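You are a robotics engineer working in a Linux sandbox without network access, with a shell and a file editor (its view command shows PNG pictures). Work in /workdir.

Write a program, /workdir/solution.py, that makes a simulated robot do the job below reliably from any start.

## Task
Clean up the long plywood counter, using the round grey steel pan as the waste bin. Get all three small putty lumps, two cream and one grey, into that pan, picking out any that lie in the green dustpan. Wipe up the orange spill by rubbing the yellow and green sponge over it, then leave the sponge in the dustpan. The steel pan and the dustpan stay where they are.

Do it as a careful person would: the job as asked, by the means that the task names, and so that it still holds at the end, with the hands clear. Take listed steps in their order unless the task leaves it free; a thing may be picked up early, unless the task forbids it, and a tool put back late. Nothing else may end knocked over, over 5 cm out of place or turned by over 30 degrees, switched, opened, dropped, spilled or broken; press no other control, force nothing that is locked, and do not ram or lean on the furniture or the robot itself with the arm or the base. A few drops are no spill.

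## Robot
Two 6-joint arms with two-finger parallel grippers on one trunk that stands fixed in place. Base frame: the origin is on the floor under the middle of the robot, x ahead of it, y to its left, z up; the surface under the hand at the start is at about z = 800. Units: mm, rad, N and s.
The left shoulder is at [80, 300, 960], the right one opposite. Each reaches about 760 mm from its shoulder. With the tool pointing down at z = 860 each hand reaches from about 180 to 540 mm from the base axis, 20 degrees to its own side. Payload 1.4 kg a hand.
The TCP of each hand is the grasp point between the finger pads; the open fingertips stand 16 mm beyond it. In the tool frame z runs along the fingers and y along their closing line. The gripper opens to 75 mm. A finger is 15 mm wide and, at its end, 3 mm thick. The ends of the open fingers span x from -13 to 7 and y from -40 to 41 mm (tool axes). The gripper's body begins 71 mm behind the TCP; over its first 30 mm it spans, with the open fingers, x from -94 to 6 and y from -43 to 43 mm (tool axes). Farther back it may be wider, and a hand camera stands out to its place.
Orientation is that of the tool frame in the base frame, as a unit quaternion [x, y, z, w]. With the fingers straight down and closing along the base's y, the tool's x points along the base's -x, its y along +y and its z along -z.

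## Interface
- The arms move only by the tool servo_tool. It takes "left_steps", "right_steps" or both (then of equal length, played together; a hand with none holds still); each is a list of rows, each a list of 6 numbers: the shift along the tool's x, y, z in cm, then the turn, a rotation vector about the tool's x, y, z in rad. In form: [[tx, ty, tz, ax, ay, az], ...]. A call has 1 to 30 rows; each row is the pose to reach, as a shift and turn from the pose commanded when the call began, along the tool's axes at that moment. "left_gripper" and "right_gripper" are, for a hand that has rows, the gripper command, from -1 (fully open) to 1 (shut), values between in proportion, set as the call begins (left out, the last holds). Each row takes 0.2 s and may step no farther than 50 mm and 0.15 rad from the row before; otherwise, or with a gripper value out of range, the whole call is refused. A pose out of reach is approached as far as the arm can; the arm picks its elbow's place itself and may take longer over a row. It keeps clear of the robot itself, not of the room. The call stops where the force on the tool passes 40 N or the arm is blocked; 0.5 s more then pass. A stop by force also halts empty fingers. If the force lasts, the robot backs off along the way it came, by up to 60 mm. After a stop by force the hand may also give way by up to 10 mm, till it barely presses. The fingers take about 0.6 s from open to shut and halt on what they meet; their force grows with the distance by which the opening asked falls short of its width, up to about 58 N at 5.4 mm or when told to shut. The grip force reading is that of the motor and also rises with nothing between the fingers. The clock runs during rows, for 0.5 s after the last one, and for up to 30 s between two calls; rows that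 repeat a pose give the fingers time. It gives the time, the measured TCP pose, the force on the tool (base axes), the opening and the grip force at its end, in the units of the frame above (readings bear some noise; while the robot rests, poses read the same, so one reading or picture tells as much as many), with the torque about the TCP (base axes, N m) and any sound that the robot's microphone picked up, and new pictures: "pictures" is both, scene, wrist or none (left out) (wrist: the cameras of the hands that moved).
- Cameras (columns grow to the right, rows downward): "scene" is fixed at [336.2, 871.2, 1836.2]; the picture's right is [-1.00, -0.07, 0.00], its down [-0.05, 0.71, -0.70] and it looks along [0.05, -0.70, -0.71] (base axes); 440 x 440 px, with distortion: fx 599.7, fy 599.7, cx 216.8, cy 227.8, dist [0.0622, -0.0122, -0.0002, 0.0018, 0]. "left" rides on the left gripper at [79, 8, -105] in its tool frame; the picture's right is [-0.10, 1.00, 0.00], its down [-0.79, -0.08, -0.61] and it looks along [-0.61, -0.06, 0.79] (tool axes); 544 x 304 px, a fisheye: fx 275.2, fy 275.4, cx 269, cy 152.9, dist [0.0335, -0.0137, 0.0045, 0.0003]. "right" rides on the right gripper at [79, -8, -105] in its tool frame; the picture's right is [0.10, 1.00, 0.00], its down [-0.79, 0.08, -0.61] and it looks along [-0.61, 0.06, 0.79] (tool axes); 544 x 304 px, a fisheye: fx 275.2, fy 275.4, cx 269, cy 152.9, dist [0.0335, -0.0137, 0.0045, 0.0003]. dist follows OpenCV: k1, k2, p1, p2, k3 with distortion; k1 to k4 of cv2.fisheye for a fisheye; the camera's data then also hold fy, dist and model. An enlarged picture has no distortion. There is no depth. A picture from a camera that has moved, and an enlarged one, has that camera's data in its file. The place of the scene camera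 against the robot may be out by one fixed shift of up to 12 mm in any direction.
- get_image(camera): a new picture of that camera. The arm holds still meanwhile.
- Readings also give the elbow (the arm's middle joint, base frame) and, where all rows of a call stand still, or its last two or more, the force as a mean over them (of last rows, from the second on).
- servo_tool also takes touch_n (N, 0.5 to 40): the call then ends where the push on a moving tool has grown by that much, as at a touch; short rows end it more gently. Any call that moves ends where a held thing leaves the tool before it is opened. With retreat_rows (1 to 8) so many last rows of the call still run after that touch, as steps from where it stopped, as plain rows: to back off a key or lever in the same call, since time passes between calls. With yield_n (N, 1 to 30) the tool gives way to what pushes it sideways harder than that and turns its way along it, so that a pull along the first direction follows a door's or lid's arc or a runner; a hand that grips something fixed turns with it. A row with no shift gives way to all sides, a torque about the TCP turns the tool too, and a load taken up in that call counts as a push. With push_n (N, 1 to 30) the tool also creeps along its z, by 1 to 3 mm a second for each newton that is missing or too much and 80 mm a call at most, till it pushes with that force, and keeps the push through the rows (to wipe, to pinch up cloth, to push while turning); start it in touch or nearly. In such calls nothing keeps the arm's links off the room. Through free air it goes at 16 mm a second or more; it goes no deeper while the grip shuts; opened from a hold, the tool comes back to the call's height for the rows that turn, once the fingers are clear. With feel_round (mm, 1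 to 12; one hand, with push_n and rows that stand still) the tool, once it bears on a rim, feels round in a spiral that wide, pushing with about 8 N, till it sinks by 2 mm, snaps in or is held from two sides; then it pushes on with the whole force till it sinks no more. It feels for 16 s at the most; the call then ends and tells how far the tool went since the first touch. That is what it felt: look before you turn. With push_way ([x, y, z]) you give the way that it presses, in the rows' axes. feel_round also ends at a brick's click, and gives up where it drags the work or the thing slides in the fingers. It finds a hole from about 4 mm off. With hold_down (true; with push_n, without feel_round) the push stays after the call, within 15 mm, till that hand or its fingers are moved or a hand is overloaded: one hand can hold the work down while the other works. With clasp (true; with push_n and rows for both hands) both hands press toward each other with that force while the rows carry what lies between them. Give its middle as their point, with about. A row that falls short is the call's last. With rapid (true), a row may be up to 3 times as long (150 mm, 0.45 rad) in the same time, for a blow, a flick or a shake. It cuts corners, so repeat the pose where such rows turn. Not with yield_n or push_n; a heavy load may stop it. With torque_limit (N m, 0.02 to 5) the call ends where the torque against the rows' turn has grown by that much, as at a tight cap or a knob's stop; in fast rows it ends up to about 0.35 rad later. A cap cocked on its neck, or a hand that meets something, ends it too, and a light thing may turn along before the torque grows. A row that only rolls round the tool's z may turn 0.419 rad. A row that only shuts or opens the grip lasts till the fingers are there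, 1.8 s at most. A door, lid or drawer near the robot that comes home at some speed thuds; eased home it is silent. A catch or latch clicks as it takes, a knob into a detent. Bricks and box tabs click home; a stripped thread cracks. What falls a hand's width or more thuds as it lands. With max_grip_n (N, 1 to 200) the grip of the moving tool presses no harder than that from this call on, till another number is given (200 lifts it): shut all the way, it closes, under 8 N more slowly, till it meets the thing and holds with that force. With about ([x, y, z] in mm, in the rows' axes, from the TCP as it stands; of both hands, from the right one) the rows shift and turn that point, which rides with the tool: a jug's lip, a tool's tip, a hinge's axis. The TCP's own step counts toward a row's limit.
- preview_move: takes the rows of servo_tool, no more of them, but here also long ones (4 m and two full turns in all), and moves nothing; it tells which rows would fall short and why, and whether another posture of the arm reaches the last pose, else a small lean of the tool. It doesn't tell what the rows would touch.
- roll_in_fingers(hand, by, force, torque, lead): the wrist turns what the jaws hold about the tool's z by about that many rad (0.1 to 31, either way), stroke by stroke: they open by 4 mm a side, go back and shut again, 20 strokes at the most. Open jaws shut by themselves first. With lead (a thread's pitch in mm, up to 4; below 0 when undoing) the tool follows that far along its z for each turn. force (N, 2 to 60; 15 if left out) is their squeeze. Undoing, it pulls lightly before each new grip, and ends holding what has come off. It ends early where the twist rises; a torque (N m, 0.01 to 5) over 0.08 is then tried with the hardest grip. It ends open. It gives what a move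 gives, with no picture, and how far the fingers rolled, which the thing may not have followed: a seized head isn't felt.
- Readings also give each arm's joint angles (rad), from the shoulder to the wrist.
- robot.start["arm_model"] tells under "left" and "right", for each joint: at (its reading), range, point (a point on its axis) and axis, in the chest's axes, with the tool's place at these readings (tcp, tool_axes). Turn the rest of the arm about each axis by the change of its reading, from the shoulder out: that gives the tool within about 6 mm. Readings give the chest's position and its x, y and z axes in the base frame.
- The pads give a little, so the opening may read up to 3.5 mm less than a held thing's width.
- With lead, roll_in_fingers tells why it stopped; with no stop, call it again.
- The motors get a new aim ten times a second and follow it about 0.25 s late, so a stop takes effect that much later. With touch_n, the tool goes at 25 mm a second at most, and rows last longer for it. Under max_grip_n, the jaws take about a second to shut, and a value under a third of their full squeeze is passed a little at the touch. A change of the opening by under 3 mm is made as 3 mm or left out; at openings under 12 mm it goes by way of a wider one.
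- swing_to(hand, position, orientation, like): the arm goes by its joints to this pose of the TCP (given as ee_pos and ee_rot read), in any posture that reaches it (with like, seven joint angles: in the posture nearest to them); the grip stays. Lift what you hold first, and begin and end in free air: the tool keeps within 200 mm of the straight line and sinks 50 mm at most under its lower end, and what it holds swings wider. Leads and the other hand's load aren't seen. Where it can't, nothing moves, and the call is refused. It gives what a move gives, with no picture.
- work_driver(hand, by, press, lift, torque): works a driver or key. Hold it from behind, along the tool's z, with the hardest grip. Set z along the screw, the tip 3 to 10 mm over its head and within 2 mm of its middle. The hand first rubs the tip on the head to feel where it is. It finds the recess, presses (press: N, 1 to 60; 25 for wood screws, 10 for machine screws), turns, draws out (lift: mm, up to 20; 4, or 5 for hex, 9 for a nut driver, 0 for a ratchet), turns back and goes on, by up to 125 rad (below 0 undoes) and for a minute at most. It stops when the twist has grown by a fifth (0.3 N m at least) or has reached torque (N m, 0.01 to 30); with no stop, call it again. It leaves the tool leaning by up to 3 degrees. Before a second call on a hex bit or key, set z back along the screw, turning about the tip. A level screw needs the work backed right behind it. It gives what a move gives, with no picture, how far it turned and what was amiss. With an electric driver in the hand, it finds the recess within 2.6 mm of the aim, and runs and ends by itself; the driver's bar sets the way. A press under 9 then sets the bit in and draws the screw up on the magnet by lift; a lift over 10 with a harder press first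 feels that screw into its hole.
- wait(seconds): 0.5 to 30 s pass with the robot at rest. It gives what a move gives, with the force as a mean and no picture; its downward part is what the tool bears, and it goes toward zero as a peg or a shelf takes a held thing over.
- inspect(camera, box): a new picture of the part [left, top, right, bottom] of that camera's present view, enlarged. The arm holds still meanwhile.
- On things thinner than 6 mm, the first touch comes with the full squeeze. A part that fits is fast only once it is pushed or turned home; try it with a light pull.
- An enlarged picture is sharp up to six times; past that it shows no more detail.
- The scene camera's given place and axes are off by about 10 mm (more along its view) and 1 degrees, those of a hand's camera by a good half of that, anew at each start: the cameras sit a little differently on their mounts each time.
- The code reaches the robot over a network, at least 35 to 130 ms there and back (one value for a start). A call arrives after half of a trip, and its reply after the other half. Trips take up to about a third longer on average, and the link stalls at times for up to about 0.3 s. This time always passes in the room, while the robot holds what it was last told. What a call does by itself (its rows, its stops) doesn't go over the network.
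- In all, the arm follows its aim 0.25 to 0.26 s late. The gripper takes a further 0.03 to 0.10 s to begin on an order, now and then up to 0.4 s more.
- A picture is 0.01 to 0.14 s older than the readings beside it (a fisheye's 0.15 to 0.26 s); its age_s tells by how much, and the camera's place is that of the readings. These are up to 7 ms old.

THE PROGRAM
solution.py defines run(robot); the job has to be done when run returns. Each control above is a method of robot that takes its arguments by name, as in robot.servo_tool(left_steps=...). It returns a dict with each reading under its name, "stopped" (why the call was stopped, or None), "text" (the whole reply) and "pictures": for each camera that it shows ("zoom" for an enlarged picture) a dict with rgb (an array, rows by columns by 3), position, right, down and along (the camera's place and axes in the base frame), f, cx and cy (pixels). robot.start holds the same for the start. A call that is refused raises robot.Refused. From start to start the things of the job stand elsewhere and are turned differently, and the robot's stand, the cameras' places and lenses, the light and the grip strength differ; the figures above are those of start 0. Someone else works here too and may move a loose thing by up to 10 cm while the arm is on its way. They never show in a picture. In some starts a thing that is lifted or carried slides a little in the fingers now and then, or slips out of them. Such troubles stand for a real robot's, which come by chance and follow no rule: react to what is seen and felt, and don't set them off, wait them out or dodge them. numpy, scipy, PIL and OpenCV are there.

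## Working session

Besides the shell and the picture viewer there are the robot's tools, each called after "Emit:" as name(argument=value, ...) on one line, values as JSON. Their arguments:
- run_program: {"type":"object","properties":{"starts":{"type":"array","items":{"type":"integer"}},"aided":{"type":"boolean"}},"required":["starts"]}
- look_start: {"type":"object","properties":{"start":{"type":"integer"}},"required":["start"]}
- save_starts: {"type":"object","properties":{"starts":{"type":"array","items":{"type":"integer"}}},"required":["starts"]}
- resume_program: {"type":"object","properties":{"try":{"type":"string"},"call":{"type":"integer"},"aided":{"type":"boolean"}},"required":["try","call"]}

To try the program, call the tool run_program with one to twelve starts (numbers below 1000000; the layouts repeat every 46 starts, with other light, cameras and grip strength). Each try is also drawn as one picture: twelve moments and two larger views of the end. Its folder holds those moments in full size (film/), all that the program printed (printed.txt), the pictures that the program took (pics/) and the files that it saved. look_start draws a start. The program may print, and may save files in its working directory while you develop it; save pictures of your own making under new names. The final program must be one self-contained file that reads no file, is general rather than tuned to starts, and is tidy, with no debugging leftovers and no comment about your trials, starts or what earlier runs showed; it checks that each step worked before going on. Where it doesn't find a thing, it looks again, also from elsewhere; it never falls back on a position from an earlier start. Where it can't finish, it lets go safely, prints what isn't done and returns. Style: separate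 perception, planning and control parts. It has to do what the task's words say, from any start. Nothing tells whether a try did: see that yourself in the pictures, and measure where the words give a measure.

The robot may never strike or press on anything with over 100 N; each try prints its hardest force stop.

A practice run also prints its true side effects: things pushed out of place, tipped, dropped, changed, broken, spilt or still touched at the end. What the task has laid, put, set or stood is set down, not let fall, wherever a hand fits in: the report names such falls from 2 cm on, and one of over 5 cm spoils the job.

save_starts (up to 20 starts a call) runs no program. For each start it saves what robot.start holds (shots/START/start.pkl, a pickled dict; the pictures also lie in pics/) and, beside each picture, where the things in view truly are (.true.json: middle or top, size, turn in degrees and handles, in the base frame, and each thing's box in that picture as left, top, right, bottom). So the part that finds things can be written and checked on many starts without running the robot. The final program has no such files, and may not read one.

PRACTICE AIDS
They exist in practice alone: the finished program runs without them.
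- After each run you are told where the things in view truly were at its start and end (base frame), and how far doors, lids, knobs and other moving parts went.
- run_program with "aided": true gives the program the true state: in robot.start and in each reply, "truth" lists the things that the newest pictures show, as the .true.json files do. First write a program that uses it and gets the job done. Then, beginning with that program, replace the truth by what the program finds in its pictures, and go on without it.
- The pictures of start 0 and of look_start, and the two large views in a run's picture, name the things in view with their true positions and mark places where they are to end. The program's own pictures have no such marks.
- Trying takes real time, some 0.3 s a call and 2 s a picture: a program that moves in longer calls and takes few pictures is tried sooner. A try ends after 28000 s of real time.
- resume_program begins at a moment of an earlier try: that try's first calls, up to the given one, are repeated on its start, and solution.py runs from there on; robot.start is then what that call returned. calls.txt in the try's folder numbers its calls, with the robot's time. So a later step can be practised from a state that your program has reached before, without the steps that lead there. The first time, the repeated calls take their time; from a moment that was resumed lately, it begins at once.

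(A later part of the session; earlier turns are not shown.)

```bash
cd /workdir; ls; ls src dev runs; wc -l src/*; cat dev/build.sh; cat src/a_geometry.py
```

```text
__pycache__
dev
pics
runs
shots
solution.py
src
start0
view
dev:
S.py
ba0.pkl
ba1.pkl
ba12.pkl
ba13.pkl
ba14.pkl
ba15.pkl
ba18.pkl
ba20.pkl
ba28.pkl
ba29.pkl
ba34.pkl
ba43.pkl
ba5.pkl
ba7.pkl
base.py
boxpose.py
build.sh
cam.py
chroma.py
e1.py
e2.py
e3.py
e4.py
e5.py
e6.py
lib.py
locate.py
logtail.py
map.pkl
moves.py
sheet.py
sheetw.py
shift.py
startviews.py
t_ba.py
t_col.py
t_grey.py
t_lag.py
t_loc.py
t_plan.py
t_plan2.py
t_shape.py
tile.py
tips.py
tmap.py
tmap2.py
truth.py
truthscene.py
tscene.py

runs:
004_start0
005_start0
006_start0
007_start0
007_start7
008_start1
008_start12
008_start13
008_start14
008_start15
008_start18
008_start20
008_start28
008_start29
008_start34
008_start43
008_start5
009_start0
010_start0
010_start43
011_start0
011_start34
011_start43
011_start5
012_start0
013_start0
013_start12
013_start15
013_start19
013_start28
013_start3
013_start32
013_start34

src:
a_geometry.py
b_vision.py
d_plan.py
e_control.py
f_job.py
  239 src/a_geometry.py
  253 src/b_vision.py
  229 src/d_plan.py
  105 src/e_control.py
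  185 src/f_job.py
 1011 total
#!/bin/bash
cd /workdir
case $1 in
 truth) cat src/*.py dev/truthscene.py dev/logtail.py > solution.py;;
 log) cat src/*.py dev/logtail.py > solution.py;;
 final) cat src/*.py > solution.py;;
esac
python3 -m py_compile solution.py && wc -l solution.py
"""Clean up a counter: putty lumps into the steel pan, wipe the spill, sponge into the dustpan.

Parts: geometry, perception, planning, control, job.  Units are mm, rad, N and s.
"""
from dataclasses import dataclass, field, replace
from functools import lru_cache
from itertools import combinations, product

import cv2
import numpy as np
from scipy import ndimage
from scipy.optimize import least_squares
from scipy.spatial import cKDTree
from scipy.spatial.transform import Rotation

# =====================================================================================
# Geometry: poses, the arm and the hand
# =====================================================================================

TABLE_Z = 800.0
UP = np.array([0.0, 0.0, 1.0])
SIDES = {"left": 1.0, "right": -1.0}
MAX_GAP = 75.0

ARM_BASE = np.array([60.0, 300.0, 960.0])
SHOULDER_OUT, UPPER_ARM, FOREARM, WRIST_LINK, ELBOW_CRANK = 20.0, 264.0, 252.3, 74.0, 0.2405
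WRIST_TO_TCP = np.array([44.0, 0.0, 166.3])
JOINT_LOW = np.array([-1.9, -0.6, 0.3, -1.47, -1.4, -1.98])
JOINT_HIGH = np.array([1.9, 1.9, 2.7, 1.47, 1.4, 1.98])


def turn(rotvec):
    return Rotation.from_rotvec(rotvec).as_matrix()


def rotvec_of(matrix):
    return Rotation.from_matrix(matrix).as_rotvec()


def heading(angle):
    return np.array([np.cos(angle), np.sin(angle), 0.0])


def attitude(yaw=0.0, pitch=0.0, lean=0.0):
    """Fingers down, then leaned along their closing line, pitched forward about it, and yawed."""
    return Rotation.from_euler("xyz", [lean, -pitch, yaw]).as_matrix() @ np.diag([-1.0, 1.0, -1.0])


@dataclass
class Pose:
    p: np.ndarray
    R: np.ndarray

    def __post_init__(self):
        self.p = np.asarray(self.p, float)

    def __matmul__(self, other):
        return Pose(self.p + self.R @ other.p, self.R @ other.R)

    def inverse(self):
        return Pose(-self.R.T @ self.p, self.R.T)

    def apply(self, points):
        return points @ self.R.T + self.p

    def shifted(self, shift):
        return Pose(self.p + shift, self.R)

    def offset_by(self, error):
        """This pose with a shift (error[:3]) and a turn about its origin (error[3:]), in base axes."""
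        return Pose(self.p + error[:3], turn(error[3:]) @ self.R)

    def error_to(self, other):
        return np.r_[other.p - self.p, rotvec_of(other.R @ self.R.T)]


def descend(cost, start, steps, halvings=3):
    """Pattern search: the (cost, values) of a local minimum near the start."""
    values, steps = np.array(start, float), np.array(steps, float)
    least = cost(values)
    for _ in range(halvings + 1):
        for _ in range(12):
            before = values
            for move in np.vstack([np.diag(steps), -np.diag(steps)])[np.r_[steps, steps] > 0]:
                trial = cost(values + move)
                if trial < least:
                    least, values = trial, values + move
            if values is before:
                break
        steps /= 2
    return least, values


def arm_base(side):
    return ARM_BASE * [1.0, SIDES[side], 1.0]


def joints_for(side, pose):
    """Joint angles (swivel, shoulder, elbow, wrist pitch, wrist yaw, roll); beyond reach the arm points at the pose."""
    wrist = pose.p - pose.R @ WRIST_TO_TCP - arm_base(side)
    swivel = np.arctan2(wrist[1], wrist[0])
    out, across, z = heading(swivel), heading(swivel + np.pi / 2), pose.R[:, 2]
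    link = np.arctan2(z @ out, z[2]) % (2 * np.pi)
    r = wrist @ out - SHOULDER_OUT - WRIST_LINK * np.sin(link)
    h = wrist[2] - WRIST_LINK * np.cos(link)
    bend = np.arccos(np.clip((r * r + h * h - UPPER_ARM ** 2 - FOREARM ** 2) / (2 * UPPER_ARM * FOREARM), -1, 0.99))
    shoulder = np.arctan2(r, h) - np.arctan2(FOREARM * np.sin(bend), UPPER_ARM + FOREARM * np.cos(bend))
    elbow = bend + ELBOW_CRANK
    x0 = np.cos(link) * out - np.sin(link) * UP
    roll = np.arctan2(-x0 @ pose.R[:, 1], x0 @ pose.R[:, 0])
    return np.array([swivel, shoulder, elbow, link - shoulder - elbow, np.arcsin(z @ across), roll])


def pose_for(side, joints):
    swivel, shoulder, elbow, pitch, yaw, roll = joints
    out, across = heading(swivel), heading(swivel + np.pi / 2)

    def ray(angle):
        return np.sin(angle) * out + np.cos(angle) * UP

    link = shoulder + elbow + pitch
    wrist = (arm_base(side) + SHOULDER_OUT * out + UPPER_ARM * ray(shoulder)
             + FOREARM * ray(shoulder + elbow - ELBOW_CRANK) + WRIST_LINK * ray(link))
    z = np.cos(yaw) * ray(link) + np.sin(yaw) * across
    x = turn(z * roll) @ ray(link + np.pi / 2)
    R = np.column_stack([x, np.cross(z, x), z])
    return Pose(wrist + R @ WRIST_TO_TCP, R)


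def within_reach(side, pose):
    return pose_for(side, np.clip(joints_for(side, pose), JOINT_LOW, JOINT_HIGH))


def box_corners(xs, ys, zs):
    return np.array(list(product(xs, ys, zs)), float)


def fill_solid(corners, spacing=12.0):
    """Points along every chord of a convex solid: they cover its edges and faces."""
    chords = [np.linspace(a, b, int(np.linalg.norm(b - a) / spacing) + 2) for a, b in combinations(corners, 2)]
    points = np.vstack([corners] + chords)
    return points[np.unique(np.round(points / spacing * 1.5), axis=0, return_index=True)[1]]


def ring(radius, z, count=48):
    return np.array([radius * heading(angle) + z * UP for angle in np.arange(count) * 2 * np.pi / count])


@lru_cache(maxsize=None)
def finger_solids(gap):
    """The two blades and their carriages, as points in tool axes; outlines are (x, z, thickness)."""
    blade = [(7, 16, 3), (-6, 16, 3), (7, -62, 26), (-64, -62, 26)]
    carriage = [(-94, -55, 26), (-52, -44, 20), (8, -62, 26), (8, -85, 26), (-94, -85, 26)]
    return [fill_solid(np.array([(x, sign * (gap / 2 + out), z) for x, z, thick in outline for out in (0, thick)]), spacing)
            for outline, spacing in ((blade, 8.0), (carriage, 16.0)) for sign in (-1, 1)]


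HAND_FRAME = fill_solid(box_corners((-96, 11), (-52, 52), (-105, -70)), 16.0)
HAND_CAMERA = fill_solid(np.vstack([box_corners((66, 91), (-20, 20), (-125, -98)), box_corners([0], [0], (-140, -110))]), 16.0)
HAND_WRIST = np.vstack([ring(65, z, 16) for z in (-130, -160, -190, -220)]) - [44, 0, 0]
HAND_BULK = np.vstack([HAND_FRAME, HAND_CAMERA, HAND_WRIST])


def hand_points(gap):
    return np.vstack(finger_solids(round(gap)) + [HAND_BULK])


# The things' own frames lie in the middle of their undersides, x along their length.

@dataclass
class Thing:
    kind: str
    pose: Pose
    size: np.ndarray
    solids: list
    shell: np.ndarray

    @property
    def points(self):
        return self.pose.apply(self.shell)

    @property
    def middle(self):
        return self.pose.apply(self.size * UP / 2)

    @property
    def yaw(self):
        return np.arctan2(self.pose.R[1, 0], self.pose.R[0, 0])

    def at(self, pose):
        return replace(self, pose=pose)


def lying(x, y, yaw=0.0, floor=TABLE_Z):
    return Pose([x, y, floor], turn(UP * yaw))


BALL = np.vstack([ring(np.cos(a), np.sin(a), 16) for a in np.linspace(-1.4, 1.4, 7)])


def lump_model(kind, length):
    size = length * np.array([1.0, 0.55, 0.4])
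    shell = (BALL + UP) * size / 2
    return Thing(kind, lying(0, 0), size, [shell], shell)


def sponge_model():
    block = fill_solid(np.array([(a * x, b * y, z) for x, y in ((45, 25), (40, 30))
                                 for a, b, z in product((-1, 1), (-1, 1), (0, 32))], float))
    return Thing("sponge", lying(0, 0), np.array([90.0, 60.0, 32.0]), [block], block)


def pan_model():
    wall = np.vstack([ring(61 + 8 * z / 51, z, 72) for z in np.linspace(0, 51, 8)])
    return Thing("pan", lying(0, 0), np.array([138.0, 138.0, 51.0]), [ring(69, 51)], wall)


def dustpan_model():
    """Its origin is on its floor where things lie safely; the lip is toward +x and the handle toward -x."""
    side = np.array([(-86, 116, 0), (-86, 116, 58), (-13, 118, 53), (133, 122, 0)], float)
    sides = [side, side * [1, -1, 1]]
    back = np.vstack([box_corners([-86], (-116, 116), (0, 58)), box_corners([-72], (-116, 116), [58])])
    handle = box_corners((-210, -80), (-12, 12), (40, 62))
    shell = np.vstack([fill_solid(part, 7.0) for part in sides + [back, handle]])
    return Thing("dustpan", lying(0, 0), np.array([219.0, 240.0, 58.0]),
                 [fill_solid(np.vstack(sides), 40.0), fill_solid(handle, 30.0)], shell)


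SPONGE, PAN, DUSTPAN = sponge_model(), pan_model(), dustpan_model()
PAN_FLOOR, DUSTPAN_FLOOR = TABLE_Z + 3, TABLE_Z + 4


def in_pan(pan, points):
    return np.linalg.norm((points - pan.pose.p)[..., :2], axis=-1) < pan.size[0] / 2


def in_dustpan(dustpan, points, margin=0.0):
    x, y, _ = np.moveaxis(dustpan.pose.inverse().apply(points), -1, 0)
    return (x > margin - 86) & (x < 133 - margin) & (abs(y) < 120 - margin)
```

```bash
cd /workdir; cat src/b_vision.py src/d_plan.py
```

```text
# =====================================================================================
# Perception: hand cameras, and where they truly are over the counter
# =====================================================================================

CELL = 2.0
GRID_X, GRID_Y = np.arange(200.0, 860.0, CELL), np.arange(-640.0, 640.0, CELL)
GRID = np.stack(np.meshgrid(GRID_X, GRID_Y, [TABLE_Z], indexing="ij"), -1)[:, :, 0].astype(np.float32)
SURELY_COUNTER = GRID[..., 0] > 360
FINGERTIPS = np.array([[7.0, -39.0, 16.0], [7.0, 39.0, 16.0]])


def blur(image, sigma):
    return cv2.GaussianBlur(np.asarray(image, np.float32), (0, 0), sigma)


def masked_blur(image, weight, sigma):
    return blur(image * weight, sigma) / (blur(weight, sigma) + 1e-6)


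def disc(radius):
    return cv2.getStructuringElement(cv2.MORPH_ELLIPSE, (2 * radius + 1, 2 * radius + 1))


def grow(mask, radius):
    return cv2.dilate(mask.astype(np.uint8), disc(radius)) > 0


def shrink(mask, radius):
    return cv2.erode(mask.astype(np.uint8), disc(radius), borderValue=0) > 0


def log_colour(rgb, sigma):
    """Per pixel: log brightness, warmth (red over blue) and greenness."""
    r, g, b = np.moveaxis(np.log(blur(rgb, sigma) + 4), -1, 0)
    return np.stack([(r + g + b) / 3, r - b, g - (r + b) / 2], -1)


def camera_pose(picture):
    u, _, v = np.linalg.svd(np.column_stack([picture["right"], picture["down"], picture["along"]]))
    return Pose(picture["position"], u @ v)


class Lens:
    """A hand camera's fisheye lens."""

    def __init__(self, picture):
        self.focal = np.array([picture["f"], picture["fy"]], np.float32)
        self.centre = np.array([picture["cx"], picture["cy"]], np.float32)
        self.series = [float(k) for k in picture["dist"]]
        self.shape = picture["rgb"].shape[:2]

    def _stretch(self, angle):
        square, k = angle * angle, self.series
        return 1 + square * (k[0] + square * (k[1] + square * (k[2] + square * k[3])))

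    def project(self, points):
        radius = np.hypot(points[..., 0], points[..., 1]) + 1e-6
        angle = np.minimum(np.arctan2(radius, points[..., 2]), 1.5)
        return points[..., :2] * (angle * self._stretch(angle) / radius)[..., None] * self.focal + self.centre

    def rays(self, pixels):
        xy = (pixels - self.centre) / self.focal
        radius = angle = np.hypot(xy[..., 0], xy[..., 1]) + 1e-9
        for _ in range(6):
            angle = radius / self._stretch(angle)
        return np.concatenate([xy * (np.sin(angle) / radius)[..., None], np.cos(angle)[..., None]], -1)

    def silhouette(self, solids):
        """Mask of the pixels covered by convex solids, each given as points in camera axes."""
        mask = np.zeros(self.shape, np.uint8)
        for points in solids:
            cv2.fillConvexPoly(mask, cv2.convexHull(np.round(self.project(points)).astype(np.int32)), 1)
        return mask > 0


def calibrate_mount(lens, given, pictures):
    """The camera's true pose on the hand, from where the open fingertips show in its pictures."""
    colours = [log_colour(picture["rgb"], 0.7) for picture in pictures]
    tips = []
    for tip in FINGERTIPS:
        u, v = lens.project(given.inverse().apply(tip * [0, 1.1, -2.2])).astype(int)
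        alike = [np.linalg.norm((c - np.median(c[v - 4:v + 5, u - 4:u + 5], (0, 1)))[..., 1:], axis=-1) < 0.15
                 for c in colours]
        finger = cv2.morphologyEx(np.all(alike, 0).astype(np.uint8), cv2.MORPH_OPEN, np.ones((2, 2), np.uint8))
        tip_u, tip_v = lens.project(given.inverse().apply(tip)).astype(int)
        top, left = tip_v - 40, tip_u - 50
        count, labels, stats, _ = cv2.connectedComponentsWithStats(finger[top:tip_v + 80, left:tip_u + 50])
        if count < 2:
            return None
        rows, columns = np.nonzero(labels == 1 + stats[1:, cv2.CC_STAT_AREA].argmax())
        tips.append([left + columns[rows <= rows.min() + 2].mean(), top + rows.min() - 0.5])

    def misfit(error):
        seen = lens.project(given.offset_by(error).inverse().apply(FINGERTIPS))
        return np.r_[(seen - tips).ravel(), error[:3] / 7, error[3:] / 0.01]

    fit = least_squares(misfit, np.zeros(6))
    return given.offset_by(fit.x) if np.linalg.norm(fit.fun) < 5 else None


class View:
    """A hand camera's picture.  `error` takes the hand's read pose to its true pose."""

    def __init__(self, side, rgb, lens, mount, read, error, gap, load=()):
        self.side, self.rgb, self.lens, self.mount, self.read = side, rgb, lens, mount, read
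        self.error = np.array(error, float)
        solids = finger_solids(round(gap)) + [HAND_FRAME] + list(load)
        self.open = ~grow(lens.silhouette([mount.inverse().apply(solid) for solid in solids]), 4)
        self.open[[0, -1]] = self.open[:, [0, -1]] = False
        self.pixels = np.stack(np.meshgrid(*map(np.arange, lens.shape[::-1])), -1)
        colour = log_colour(rgb, 1.0)
        ahead = self.on_plane(self.pixels, TABLE_Z)[..., 0]
        likely = self.open & (ahead > 300) & (ahead < 800) & (colour[..., 1] > 0.08) & (abs(colour[..., 2]) < 0.09)
        wood = np.median(colour[likely if likely.sum() > 500 else self.open], 0)
        self.colour = colour - wood
        self.light, self.warm, self.green = np.moveaxis(self.colour, -1, 0)
        self.wood = self.open & (abs(self.warm) < 0.14) & (abs(self.green) < 0.05)
        self.grain = log_colour(rgb, 0.5)[..., 0]

    @property
    def hand(self):
        return self.read.offset_by(self.error)

    @property
    def camera(self):
        return self.hand @ self.mount

    def project(self, points):
        camera = self.camera
        return self.lens.project((points - camera.p.astype(points.dtype)) @ camera.R.astype(points.dtype))

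    def on_plane(self, pixels, z):
        camera = self.camera
        rays = self.lens.rays(pixels) @ camera.R.T
        return camera.p + rays * ((z - camera.p[2]) / np.minimum(rays[..., 2], -0.05))[..., None]

    def sample(self, points, *images):
        """The images' values where a 2-D array of points shows; zero outside the picture."""
        pixels = self.project(points).astype(np.float32)
        return [cv2.remap(np.asarray(image, np.float32), pixels, None, cv2.INTER_LINEAR) for image in images]

    def footprint(self, points):
        """The length that one pixel spans on the counter at these points."""
        offset = points - self.camera.p.astype(points.dtype)
        return (offset * offset).sum(-1) / abs(offset[..., 2]) / self.lens.focal[0]

    def texture(self, sigma):
        """The wood's grain laid out on the counter's grid, and a weight for each cell."""
        grain, wood = self.sample(GRID, self.grain, shrink(self.wood, 2))
        size = self.footprint(GRID)
        valid = ((wood > 0.99) & (size < 4.5)).astype(np.float32)
        detail = masked_blur(grain, valid, 1.0) - masked_blur(grain, valid, 6.0)
        detail = 0.05 * np.tanh(detail / 0.05) * valid
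        weight = valid * np.minimum(1, (1.5 / size) ** 2) * np.clip(2 * blur(valid, 2.5) - 1, 0, 1)
        return (blur(detail, sigma) if sigma else detail), weight

    def texture_jacobian(self, pattern, cells):
        """How the laid-out texture at these cells changes with `error`."""
        gx, gy = (g[cells] for g in np.gradient(pattern, CELL))
        ray = GRID[cells] - self.camera.p
        slide = np.column_stack([gx, gy, -(gx * ray[:, 0] + gy * ray[:, 1]) / ray[:, 2]])
        return np.hstack([slide, np.cross(GRID[cells] - self.hand.p, slide)])


def likeness(a, b, weight):
    return (weight * a * b).sum() / np.sqrt((weight * a * a).sum() * (weight * b * b).sum() + 1e-12)


def local_likeness(a, b, weight, sigma=8):
    aa, ab, bb = (blur(weight * x, sigma) for x in (a * a, a * b, b * b))
    return ab / np.sqrt(aa * bb + 1e-12)


class Counter:
    """A map of the counter's grain, against which the hands' true poses are measured."""

    GRAIN_NOISE = 0.06

    def __init__(self, views):
        groups = [[view for view in views if view.side == side] for side in SIDES]
        for group in groups:
            self._adjust(group, (5, 5, 4, 3, 3, 2, 2, 1))
        self._adjust(views, (4, 3, 2, 1, 1, 0, 0))
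        layers = [view.texture(0) for view in views]
        total = sum(weight for _, weight in layers)
        summed = sum(detail * weight for detail, weight in layers)
        agreed = sum(weight * local_likeness(detail, (summed - detail * weight) / (total - weight + 0.05), weight)
                     for detail, weight in layers)
        self.pattern, agreement = summed / (total + 0.05), agreed / (total + 0.05)
        rows = (agreement * total).sum(1) / (total.sum(1) + 5)
        self.edge = min(GRID_X[np.argmax(rows > 0.5)], 360.0)
        self.known = np.clip(2 * total, 0, 1) * (agreement > 0.3) * (GRID[..., 0] > self.edge + 6)

    def locate(self, view):
        """Correct the view's error so that its grain matches the map; if it will not, keep the error as it was."""
        guess = view.error.copy()
        prior = np.diag([1 / 5.0 ** 2] * 3 + [1 / 0.02 ** 2] * 3)
        for sigma in (5, 4, 3, 2, 2, 1, 1, 0, 0):
            detail, weight = view.texture(sigma)
            pattern = blur(self.pattern, sigma) if sigma else self.pattern
            weight = weight * self.known
            cells = weight > 0.02
            miss = (detail - pattern)[cells]
            jacobian = view.texture_jacobian(pattern, cells)
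            weighted = jacobian.T * (weight[cells] / (1 + (miss * (1 + sigma / 2) / 0.02) ** 2) / self.GRAIN_NOISE ** 2)
            view.error += np.linalg.solve(weighted @ jacobian + prior, weighted @ miss - prior @ (view.error - guess))
        view.match = likeness(detail, pattern, weight) if cells.sum() > 2000 else 0.0
        if view.match < 0.5:
            view.error = guess

    @staticmethod
    def _prior(views):
        """Information matrix: the fingertips are read well near home, the turn is much the same all over."""
        count = len(views)
        covariance = np.zeros((count, 6, count, 6))
        for (i, a), (j, b) in product(enumerate(views), repeat=2):
            if a.side == b.side:
                home = np.array([397.0, 300.0 * SIDES[a.side], 886.0])
                shared = 1.5 ** 2 + 0.025 ** 2 * (a.read.p - home) @ (b.read.p - home)
                covariance[i, :, j, :] = np.diag([shared] * 3 + [0.05 ** 2] * 3)
                if i == j:
                    covariance[i, :, j, :] += np.diag([1.5 ** 2] * 3 + [0.01 ** 2] * 3)
        return np.linalg.inv(covariance.reshape(6 * count, -1))

    def _adjust(self, views, sigmas):
        """Correct all the views' errors together, so that the grain they show coincides."""
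        prior = self._prior(views)
        sparse = np.zeros(SURELY_COUNTER.shape, bool)
        sparse[::2, ::2] = SURELY_COUNTER[::2, ::2]
        for sigma in sigmas:
            details, weights = map(np.array, zip(*[view.texture(sigma) for view in views]))
            mean = (details * weights).sum(0) / (weights.sum(0) + 1e-6)
            scale = 0.02 / (1 + sigma / 2)
            weights = weights / (1 + ((details - mean) / scale) ** 2)
            cells = sparse & ((weights > 0.02).sum(0) > 1)
            total = weights.sum(0)[cells]
            mean = (details * weights).sum(0) / (weights.sum(0) + 1e-6)
            hessian, gradient, coupling = np.zeros_like(prior), [], []
            for i, view in enumerate(views):
                jacobian = view.texture_jacobian(mean, cells)
                weighted = jacobian * weights[i][cells, None]
                hessian[6 * i:6 * i + 6, 6 * i:6 * i + 6] = weighted.T @ jacobian
                gradient.append(weighted.T @ (details[i] - mean)[cells])
                coupling.append(weighted / np.sqrt(total)[:, None])
            coupling = np.hstack(coupling)
            trust = 1 / (self.GRAIN_NOISE / 2) ** 2
            errors = np.concatenate([view.error for view in views])
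            step = np.linalg.solve(trust * (hessian - coupling.T @ coupling) + prior,
                                   trust * np.concatenate(gradient) - prior @ errors)
            for view, change in zip(views, step.reshape(-1, 6)):
                view.error += change


# =====================================================================================
# Planning: grasps, places to let go, wiping strokes and the ways between them
# =====================================================================================

EASY_ROOM = np.array([0.3, 0.3, 0.68, 0.25, 0.3, 0.3])
HOVER = 50.0
TIP_HEIGHT = {"sponge": 11.0, "cream lump": 1.5, "grey lump": 0.5}


def degrees(first, last, step):
    return np.radians(np.arange(first, last + step / 2, step))


def cheapest(options, further_cost):
    """The (cost, choice) that is least once its further cost is added; that is only worked out where it can matter."""
    best = (np.inf, None)
    for cost, choice in sorted(options, key=lambda option: option[0]):
        if cost >= best[0]:
            break
        total = cost + further_cost(choice)
        if total < best[0]:
            best = (total, choice)
    return best


class Obstacles:
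    def __init__(self, clouds):
        self.tree = cKDTree(np.vstack([np.zeros((1, 3))] + list(clouds)))

    def clearance(self, points, enough=40.0):
        return min(enough, self.tree.query(points, distance_upper_bound=enough)[0].min())


@dataclass
class Grasp:
    pose: Pose
    opening: float
    held: Thing


@dataclass
class Release:
    pose: Pose
    opening: float
    way_out: np.ndarray

    def raised(self, share):
        return self.pose.shifted(self.way_out * share)


class Planner:
    """Plans for one hand among the things as they now lie; `moving` is the thing that the hand deals with."""

    def __init__(self, side, error, scene, moving=None):
        self.side, self.error, self.scene = side, error, scene
        others = [thing for thing in scene.things if thing is not moving]
        self.fixed = Obstacles([scene.clutter] + [thing.points for thing in others if "lump" not in thing.kind])
        self.lumps = Obstacles([thing.points for thing in others if "lump" in thing.kind])

    def strain(self, *poses):
        """Nothing where the arm moves calmly, more toward its limits, infinite beyond them."""
        worst = 0.0
        for pose in poses:
            joints = joints_for(self.side, pose.offset_by(-self.error))
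            room = np.minimum(joints - JOINT_LOW, JOINT_HIGH - joints) / EASY_ROOM
            if room.min() < 0.36:
                return np.inf
            worst = max(worst, 8 * (np.maximum(0, 1 - room) ** 2).sum())
        return worst

    def crowding(self, poses, near):
        """The cost of coming close to things; `near` are the fingers and what they hold, in tool axes."""
        close, bulk = (np.vstack([pose.apply(points) for pose in poses]) for points in (near, HAND_BULK))
        bulk_room = min(self.fixed.clearance(bulk), self.lumps.clearance(bulk), 1.5 * (bulk[:, 2].min() - TABLE_Z))
        close_room = self.fixed.clearance(close)
        if bulk_room < 7 or close_room < 4:
            return np.inf
        return (14 * max(0, 1 - bulk_room / 26) ** 2 + 16 * max(0, 1 - close_room / 18) ** 2
                + 6 * (1 - self.lumps.clearance(close, 12.0) / 12) ** 2)

    def azimuth(self, point):
        return np.arctan2(*(point - arm_base(self.side))[1::-1])

    # ---- taking hold

    def _grasp(self, thing, twist, pitch, lean):
        """The cost and the grasp with the closing line so far twisted from the thing's short axis."""
        R = attitude(thing.yaw + twist, pitch, lean)
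        width = np.hypot(*(thing.size[:2] * [np.sin(twist), np.cos(twist)]))
        tips = box_corners((-6, 7), (-width / 2 - 3, width / 2 + 3), [16]) @ R.T
        position = thing.middle - R @ [0, 0, 8]
        position[2] = thing.pose.p[2] + TIP_HEIGHT[thing.kind] - tips[:, 2].min()
        pose = Pose(position, R)
        upper_tip = tips[:, 2].reshape(2, 2).min(0).max() - tips[:, 2].min()
        cost = (6 * np.sin(2 * twist) ** 2 + 0.4 * (width / thing.size[1] - 1) * width / 10 + 1.5 * pitch ** 2
                + 4 * lean ** 2 + 10 * (upper_tip / thing.size[2]) ** 2)
        return cost, Grasp(pose, min(MAX_GAP, width + 26), thing.at(pose.inverse() @ thing.pose))

    def _best_grasp(self, thing, angles):
        def further(grasp):
            poses = [grasp.pose.shifted(UP * rise) for rise in (0, HOVER / 2, HOVER)]
            cost = self.strain(poses[0], poses[-1])
            return cost if cost == np.inf else cost + self.crowding(poses, np.vstack(finger_solids(round(grasp.opening))))

        return cheapest([self._grasp(thing, *choice) for choice in angles], further)

    def lump_grasp(self, lump):
        twists = [t for t in degrees(0, 345, 15) if abs(np.sin(t)) < 0.6 or (abs(np.cos(t)) < 0.3 and lump.size[0] < 56)]
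        return self._best_grasp(lump, product(twists, degrees(-30, 50, 10), degrees(-24, 24, 6)))

    def sponge_grasp(self, sponge, to_wipe):
        """A grasp that also serves to wipe, if that is still to do, and to lay the sponge in the dustpan."""
        def further(grasp):
            return self.dustpan_release(grasp.held)[0] + (self.strokes(grasp.held)[0] if to_wipe else 0)

        return cheapest([self._best_grasp(sponge, product((0, np.pi), [pitch], degrees(-8, 8, 8)))
                         for pitch in degrees(-20, 40, 5)], further)

    # ---- letting go

    def _release(self, held, rotation, spot, height, opening, wall):
        """The hand so turned, with the held thing's middle over the spot and its lowest point at that height."""
        position = spot - rotation @ held.middle
        position[2] = height - (held.points @ rotation[2]).min()
        way_out = (UP - 0.55 * rotation[:, 2] * [1, 1, 0]) * (TABLE_Z + wall + 22 - height)
        return Release(Pose(position, rotation), opening, way_out)

    def _release_cost(self, held, release):
        poses = [release.raised(share) for share in (0, 0.35, 0.7, 1)]
        cost = self.strain(poses[0], poses[-1])
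        if cost == np.inf:
            return cost
        return cost + self.crowding(poses, np.vstack(finger_solids(round(release.opening)) + [held.points]))

    def pan_release(self, held, width):
        """Choices are the tool's outward tilt, its slew and roll, the spot in the pan and the height over its floor."""
        pan = self.scene.pan
        frame = lying(*pan.pose.p[:2], self.azimuth(pan.pose.p))

        def release(tilt, slew, roll, x, y, fall):
            rotation = frame.R @ attitude(slew, tilt) @ turn(UP * roll)
            return self._release(held, rotation, frame.apply(np.array([x, y, 0])), PAN_FLOOR + fall, width + 14, pan.size[2])

        def plain(tilt, slew, roll, x, y, fall):
            allowed = 0 <= fall <= 30 and np.hypot(x, y) < 40
            return 1.5 * tilt ** 2 + slew ** 2 + 0.1 * roll ** 2 + (fall / 12) ** 2 + (fall / 16) ** 4 if allowed else np.inf

        def further(choice):
            return self._release_cost(held, release(*choice))

        angles = product(degrees(0, 65, 5), degrees(-18, 18, 18), degrees(-70, 70, 35))
        seeds = [(*angle, x, y, fall) for angle in angles if self.strain(release(*angle, -20, 0, 0).pose) < 6
                 for (x, y, _), fall in product([np.zeros(3), *ring(24, 0, 6)], (4, 14, 24))]
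        cost, seed = cheapest([(plain(*seed), seed) for seed in seeds], further)
        if seed is None:
            return cost, None
        cost, choice = descend(lambda choice: plain(*choice) + further(choice), seed, (0.05, 0.15, 0.3, 8, 8, 4), 2)
        return cost, release(*choice)

    def dustpan_release(self, held):
        """The sponge flat on the floor, or with its near end a little raised where the hand needs the room."""
        dustpan, options = self.scene.dustpan, []
        for yaw, tilt, ahead in product(degrees(0, 345, 15), degrees(0, 20, 5), (0, 15, 30)):
            flat = turn(UP * yaw) @ held.pose.R.T
            rotation = flat @ turn([0, tilt * np.sign(flat[2, 0]), 0])
            release = self._release(held, rotation, dustpan.pose.apply(np.array([ahead, 0, 0])),
                                    DUSTPAN_FLOOR, MAX_GAP, dustpan.size[2])
            options.append((20 * tilt ** 2 + (ahead / 30) ** 2, release))
        return cheapest(options, lambda release: self._release_cost(held, release))

    # ---- wiping

    def strokes(self, held):
        """The cost and the hand's poses at the ends of lanes that take the whole sponge across the spill."""
        spill = self.scene.spill

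        def lanes(yaw, overrun):
            frame = lying(*spill.mean(0)[:2], yaw)
            local = frame.inverse().apply(spill)
            low, high = local.min(0), local.max(0)
            middle, half = (low + high) / 2, (high - low) / 2
            aside = max(half[0] + overrun - held.size[0] / 2, 5)
            reach = max(half[1] + overrun - held.size[1] / 4, 30)
            return [[frame @ Pose(middle + [x, y, 0], np.eye(3)) @ held.pose.inverse() for y in (-reach, reach)]
                    for x in np.linspace(-aside, aside, 2 + int(aside / 20))]

        def further(ends):
            poses = [pose for a, b in ends for pose in (a, a.shifted((b.p - a.p) / 2), b)]
            cost = self.strain(*poses, poses[1].shifted(UP * HOVER))
            return cost if cost == np.inf else cost + self.crowding(poses, np.vstack(finger_solids(40) + [held.points]))

        return cheapest([((20 - overrun) / 6, lanes(yaw, overrun))
                         for yaw, overrun in product(degrees(0, 350, 10), (20, 12, 5))], further)

    # ---- getting there

    def lookout(self, release):
        """A pose short of the place of release from which the hand's camera shows that place past what is held."""
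        above = release.raised(1.2)
        ahead = (above.R[:, 2] - above.R[:, 0]) * [1, 1, 0]
        upright = np.cross(above.R[:, 2], -UP)
        choices = [Pose(above.p - ahead * back / np.linalg.norm(ahead), turn(upright * share) @ above.R)
                   for back, share in product((110, 80, 50), (0.5, 0.25, 0))]
        return next((pose for pose in choices if self.strain(pose) < 1 and self._room(pose.apply(HAND_BULK)) > 20), above)

    def route(self, start, goal, body):
        """Poses along the joints' straight way, the arm raised where the body (in tool axes) would come near something."""
        first, last = (joints_for(self.side, pose.offset_by(-self.error)) for pose in (start, goal))
        way = np.linspace(first, last, 25)

        def raised(joints, lift):
            return pose_for(self.side, joints - [0, lift, 0, 0, 0, 0]).offset_by(self.error)

        lifts = np.array([next((lift for lift in np.arange(0, 0.4, 0.015)
                                if self._room(raised(joints, lift).apply(body)) >= 21), 0.4) for joints in way])
        along = np.linspace(0, abs(last - first).max(), len(way))
        lifts = (lifts - np.maximum(0, abs(along - along[:, None]) - 0.06)).max(1)
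        return [raised(joints, lift) for joints, lift in zip(way, lifts)] + [goal]

    def _room(self, points):
        return min(self.fixed.clearance(points, 25.0), self.lumps.clearance(points, 25.0), points[:, 2].min() - TABLE_Z)


def effort(start, goal, step):
    """How many rows the way takes at `step` mm, or a fitting turn, a row."""
    way = start.error_to(goal)
    return max(np.linalg.norm(way[:3]) / step, np.linalg.norm(way[3:]) / (step * 0.003))
```

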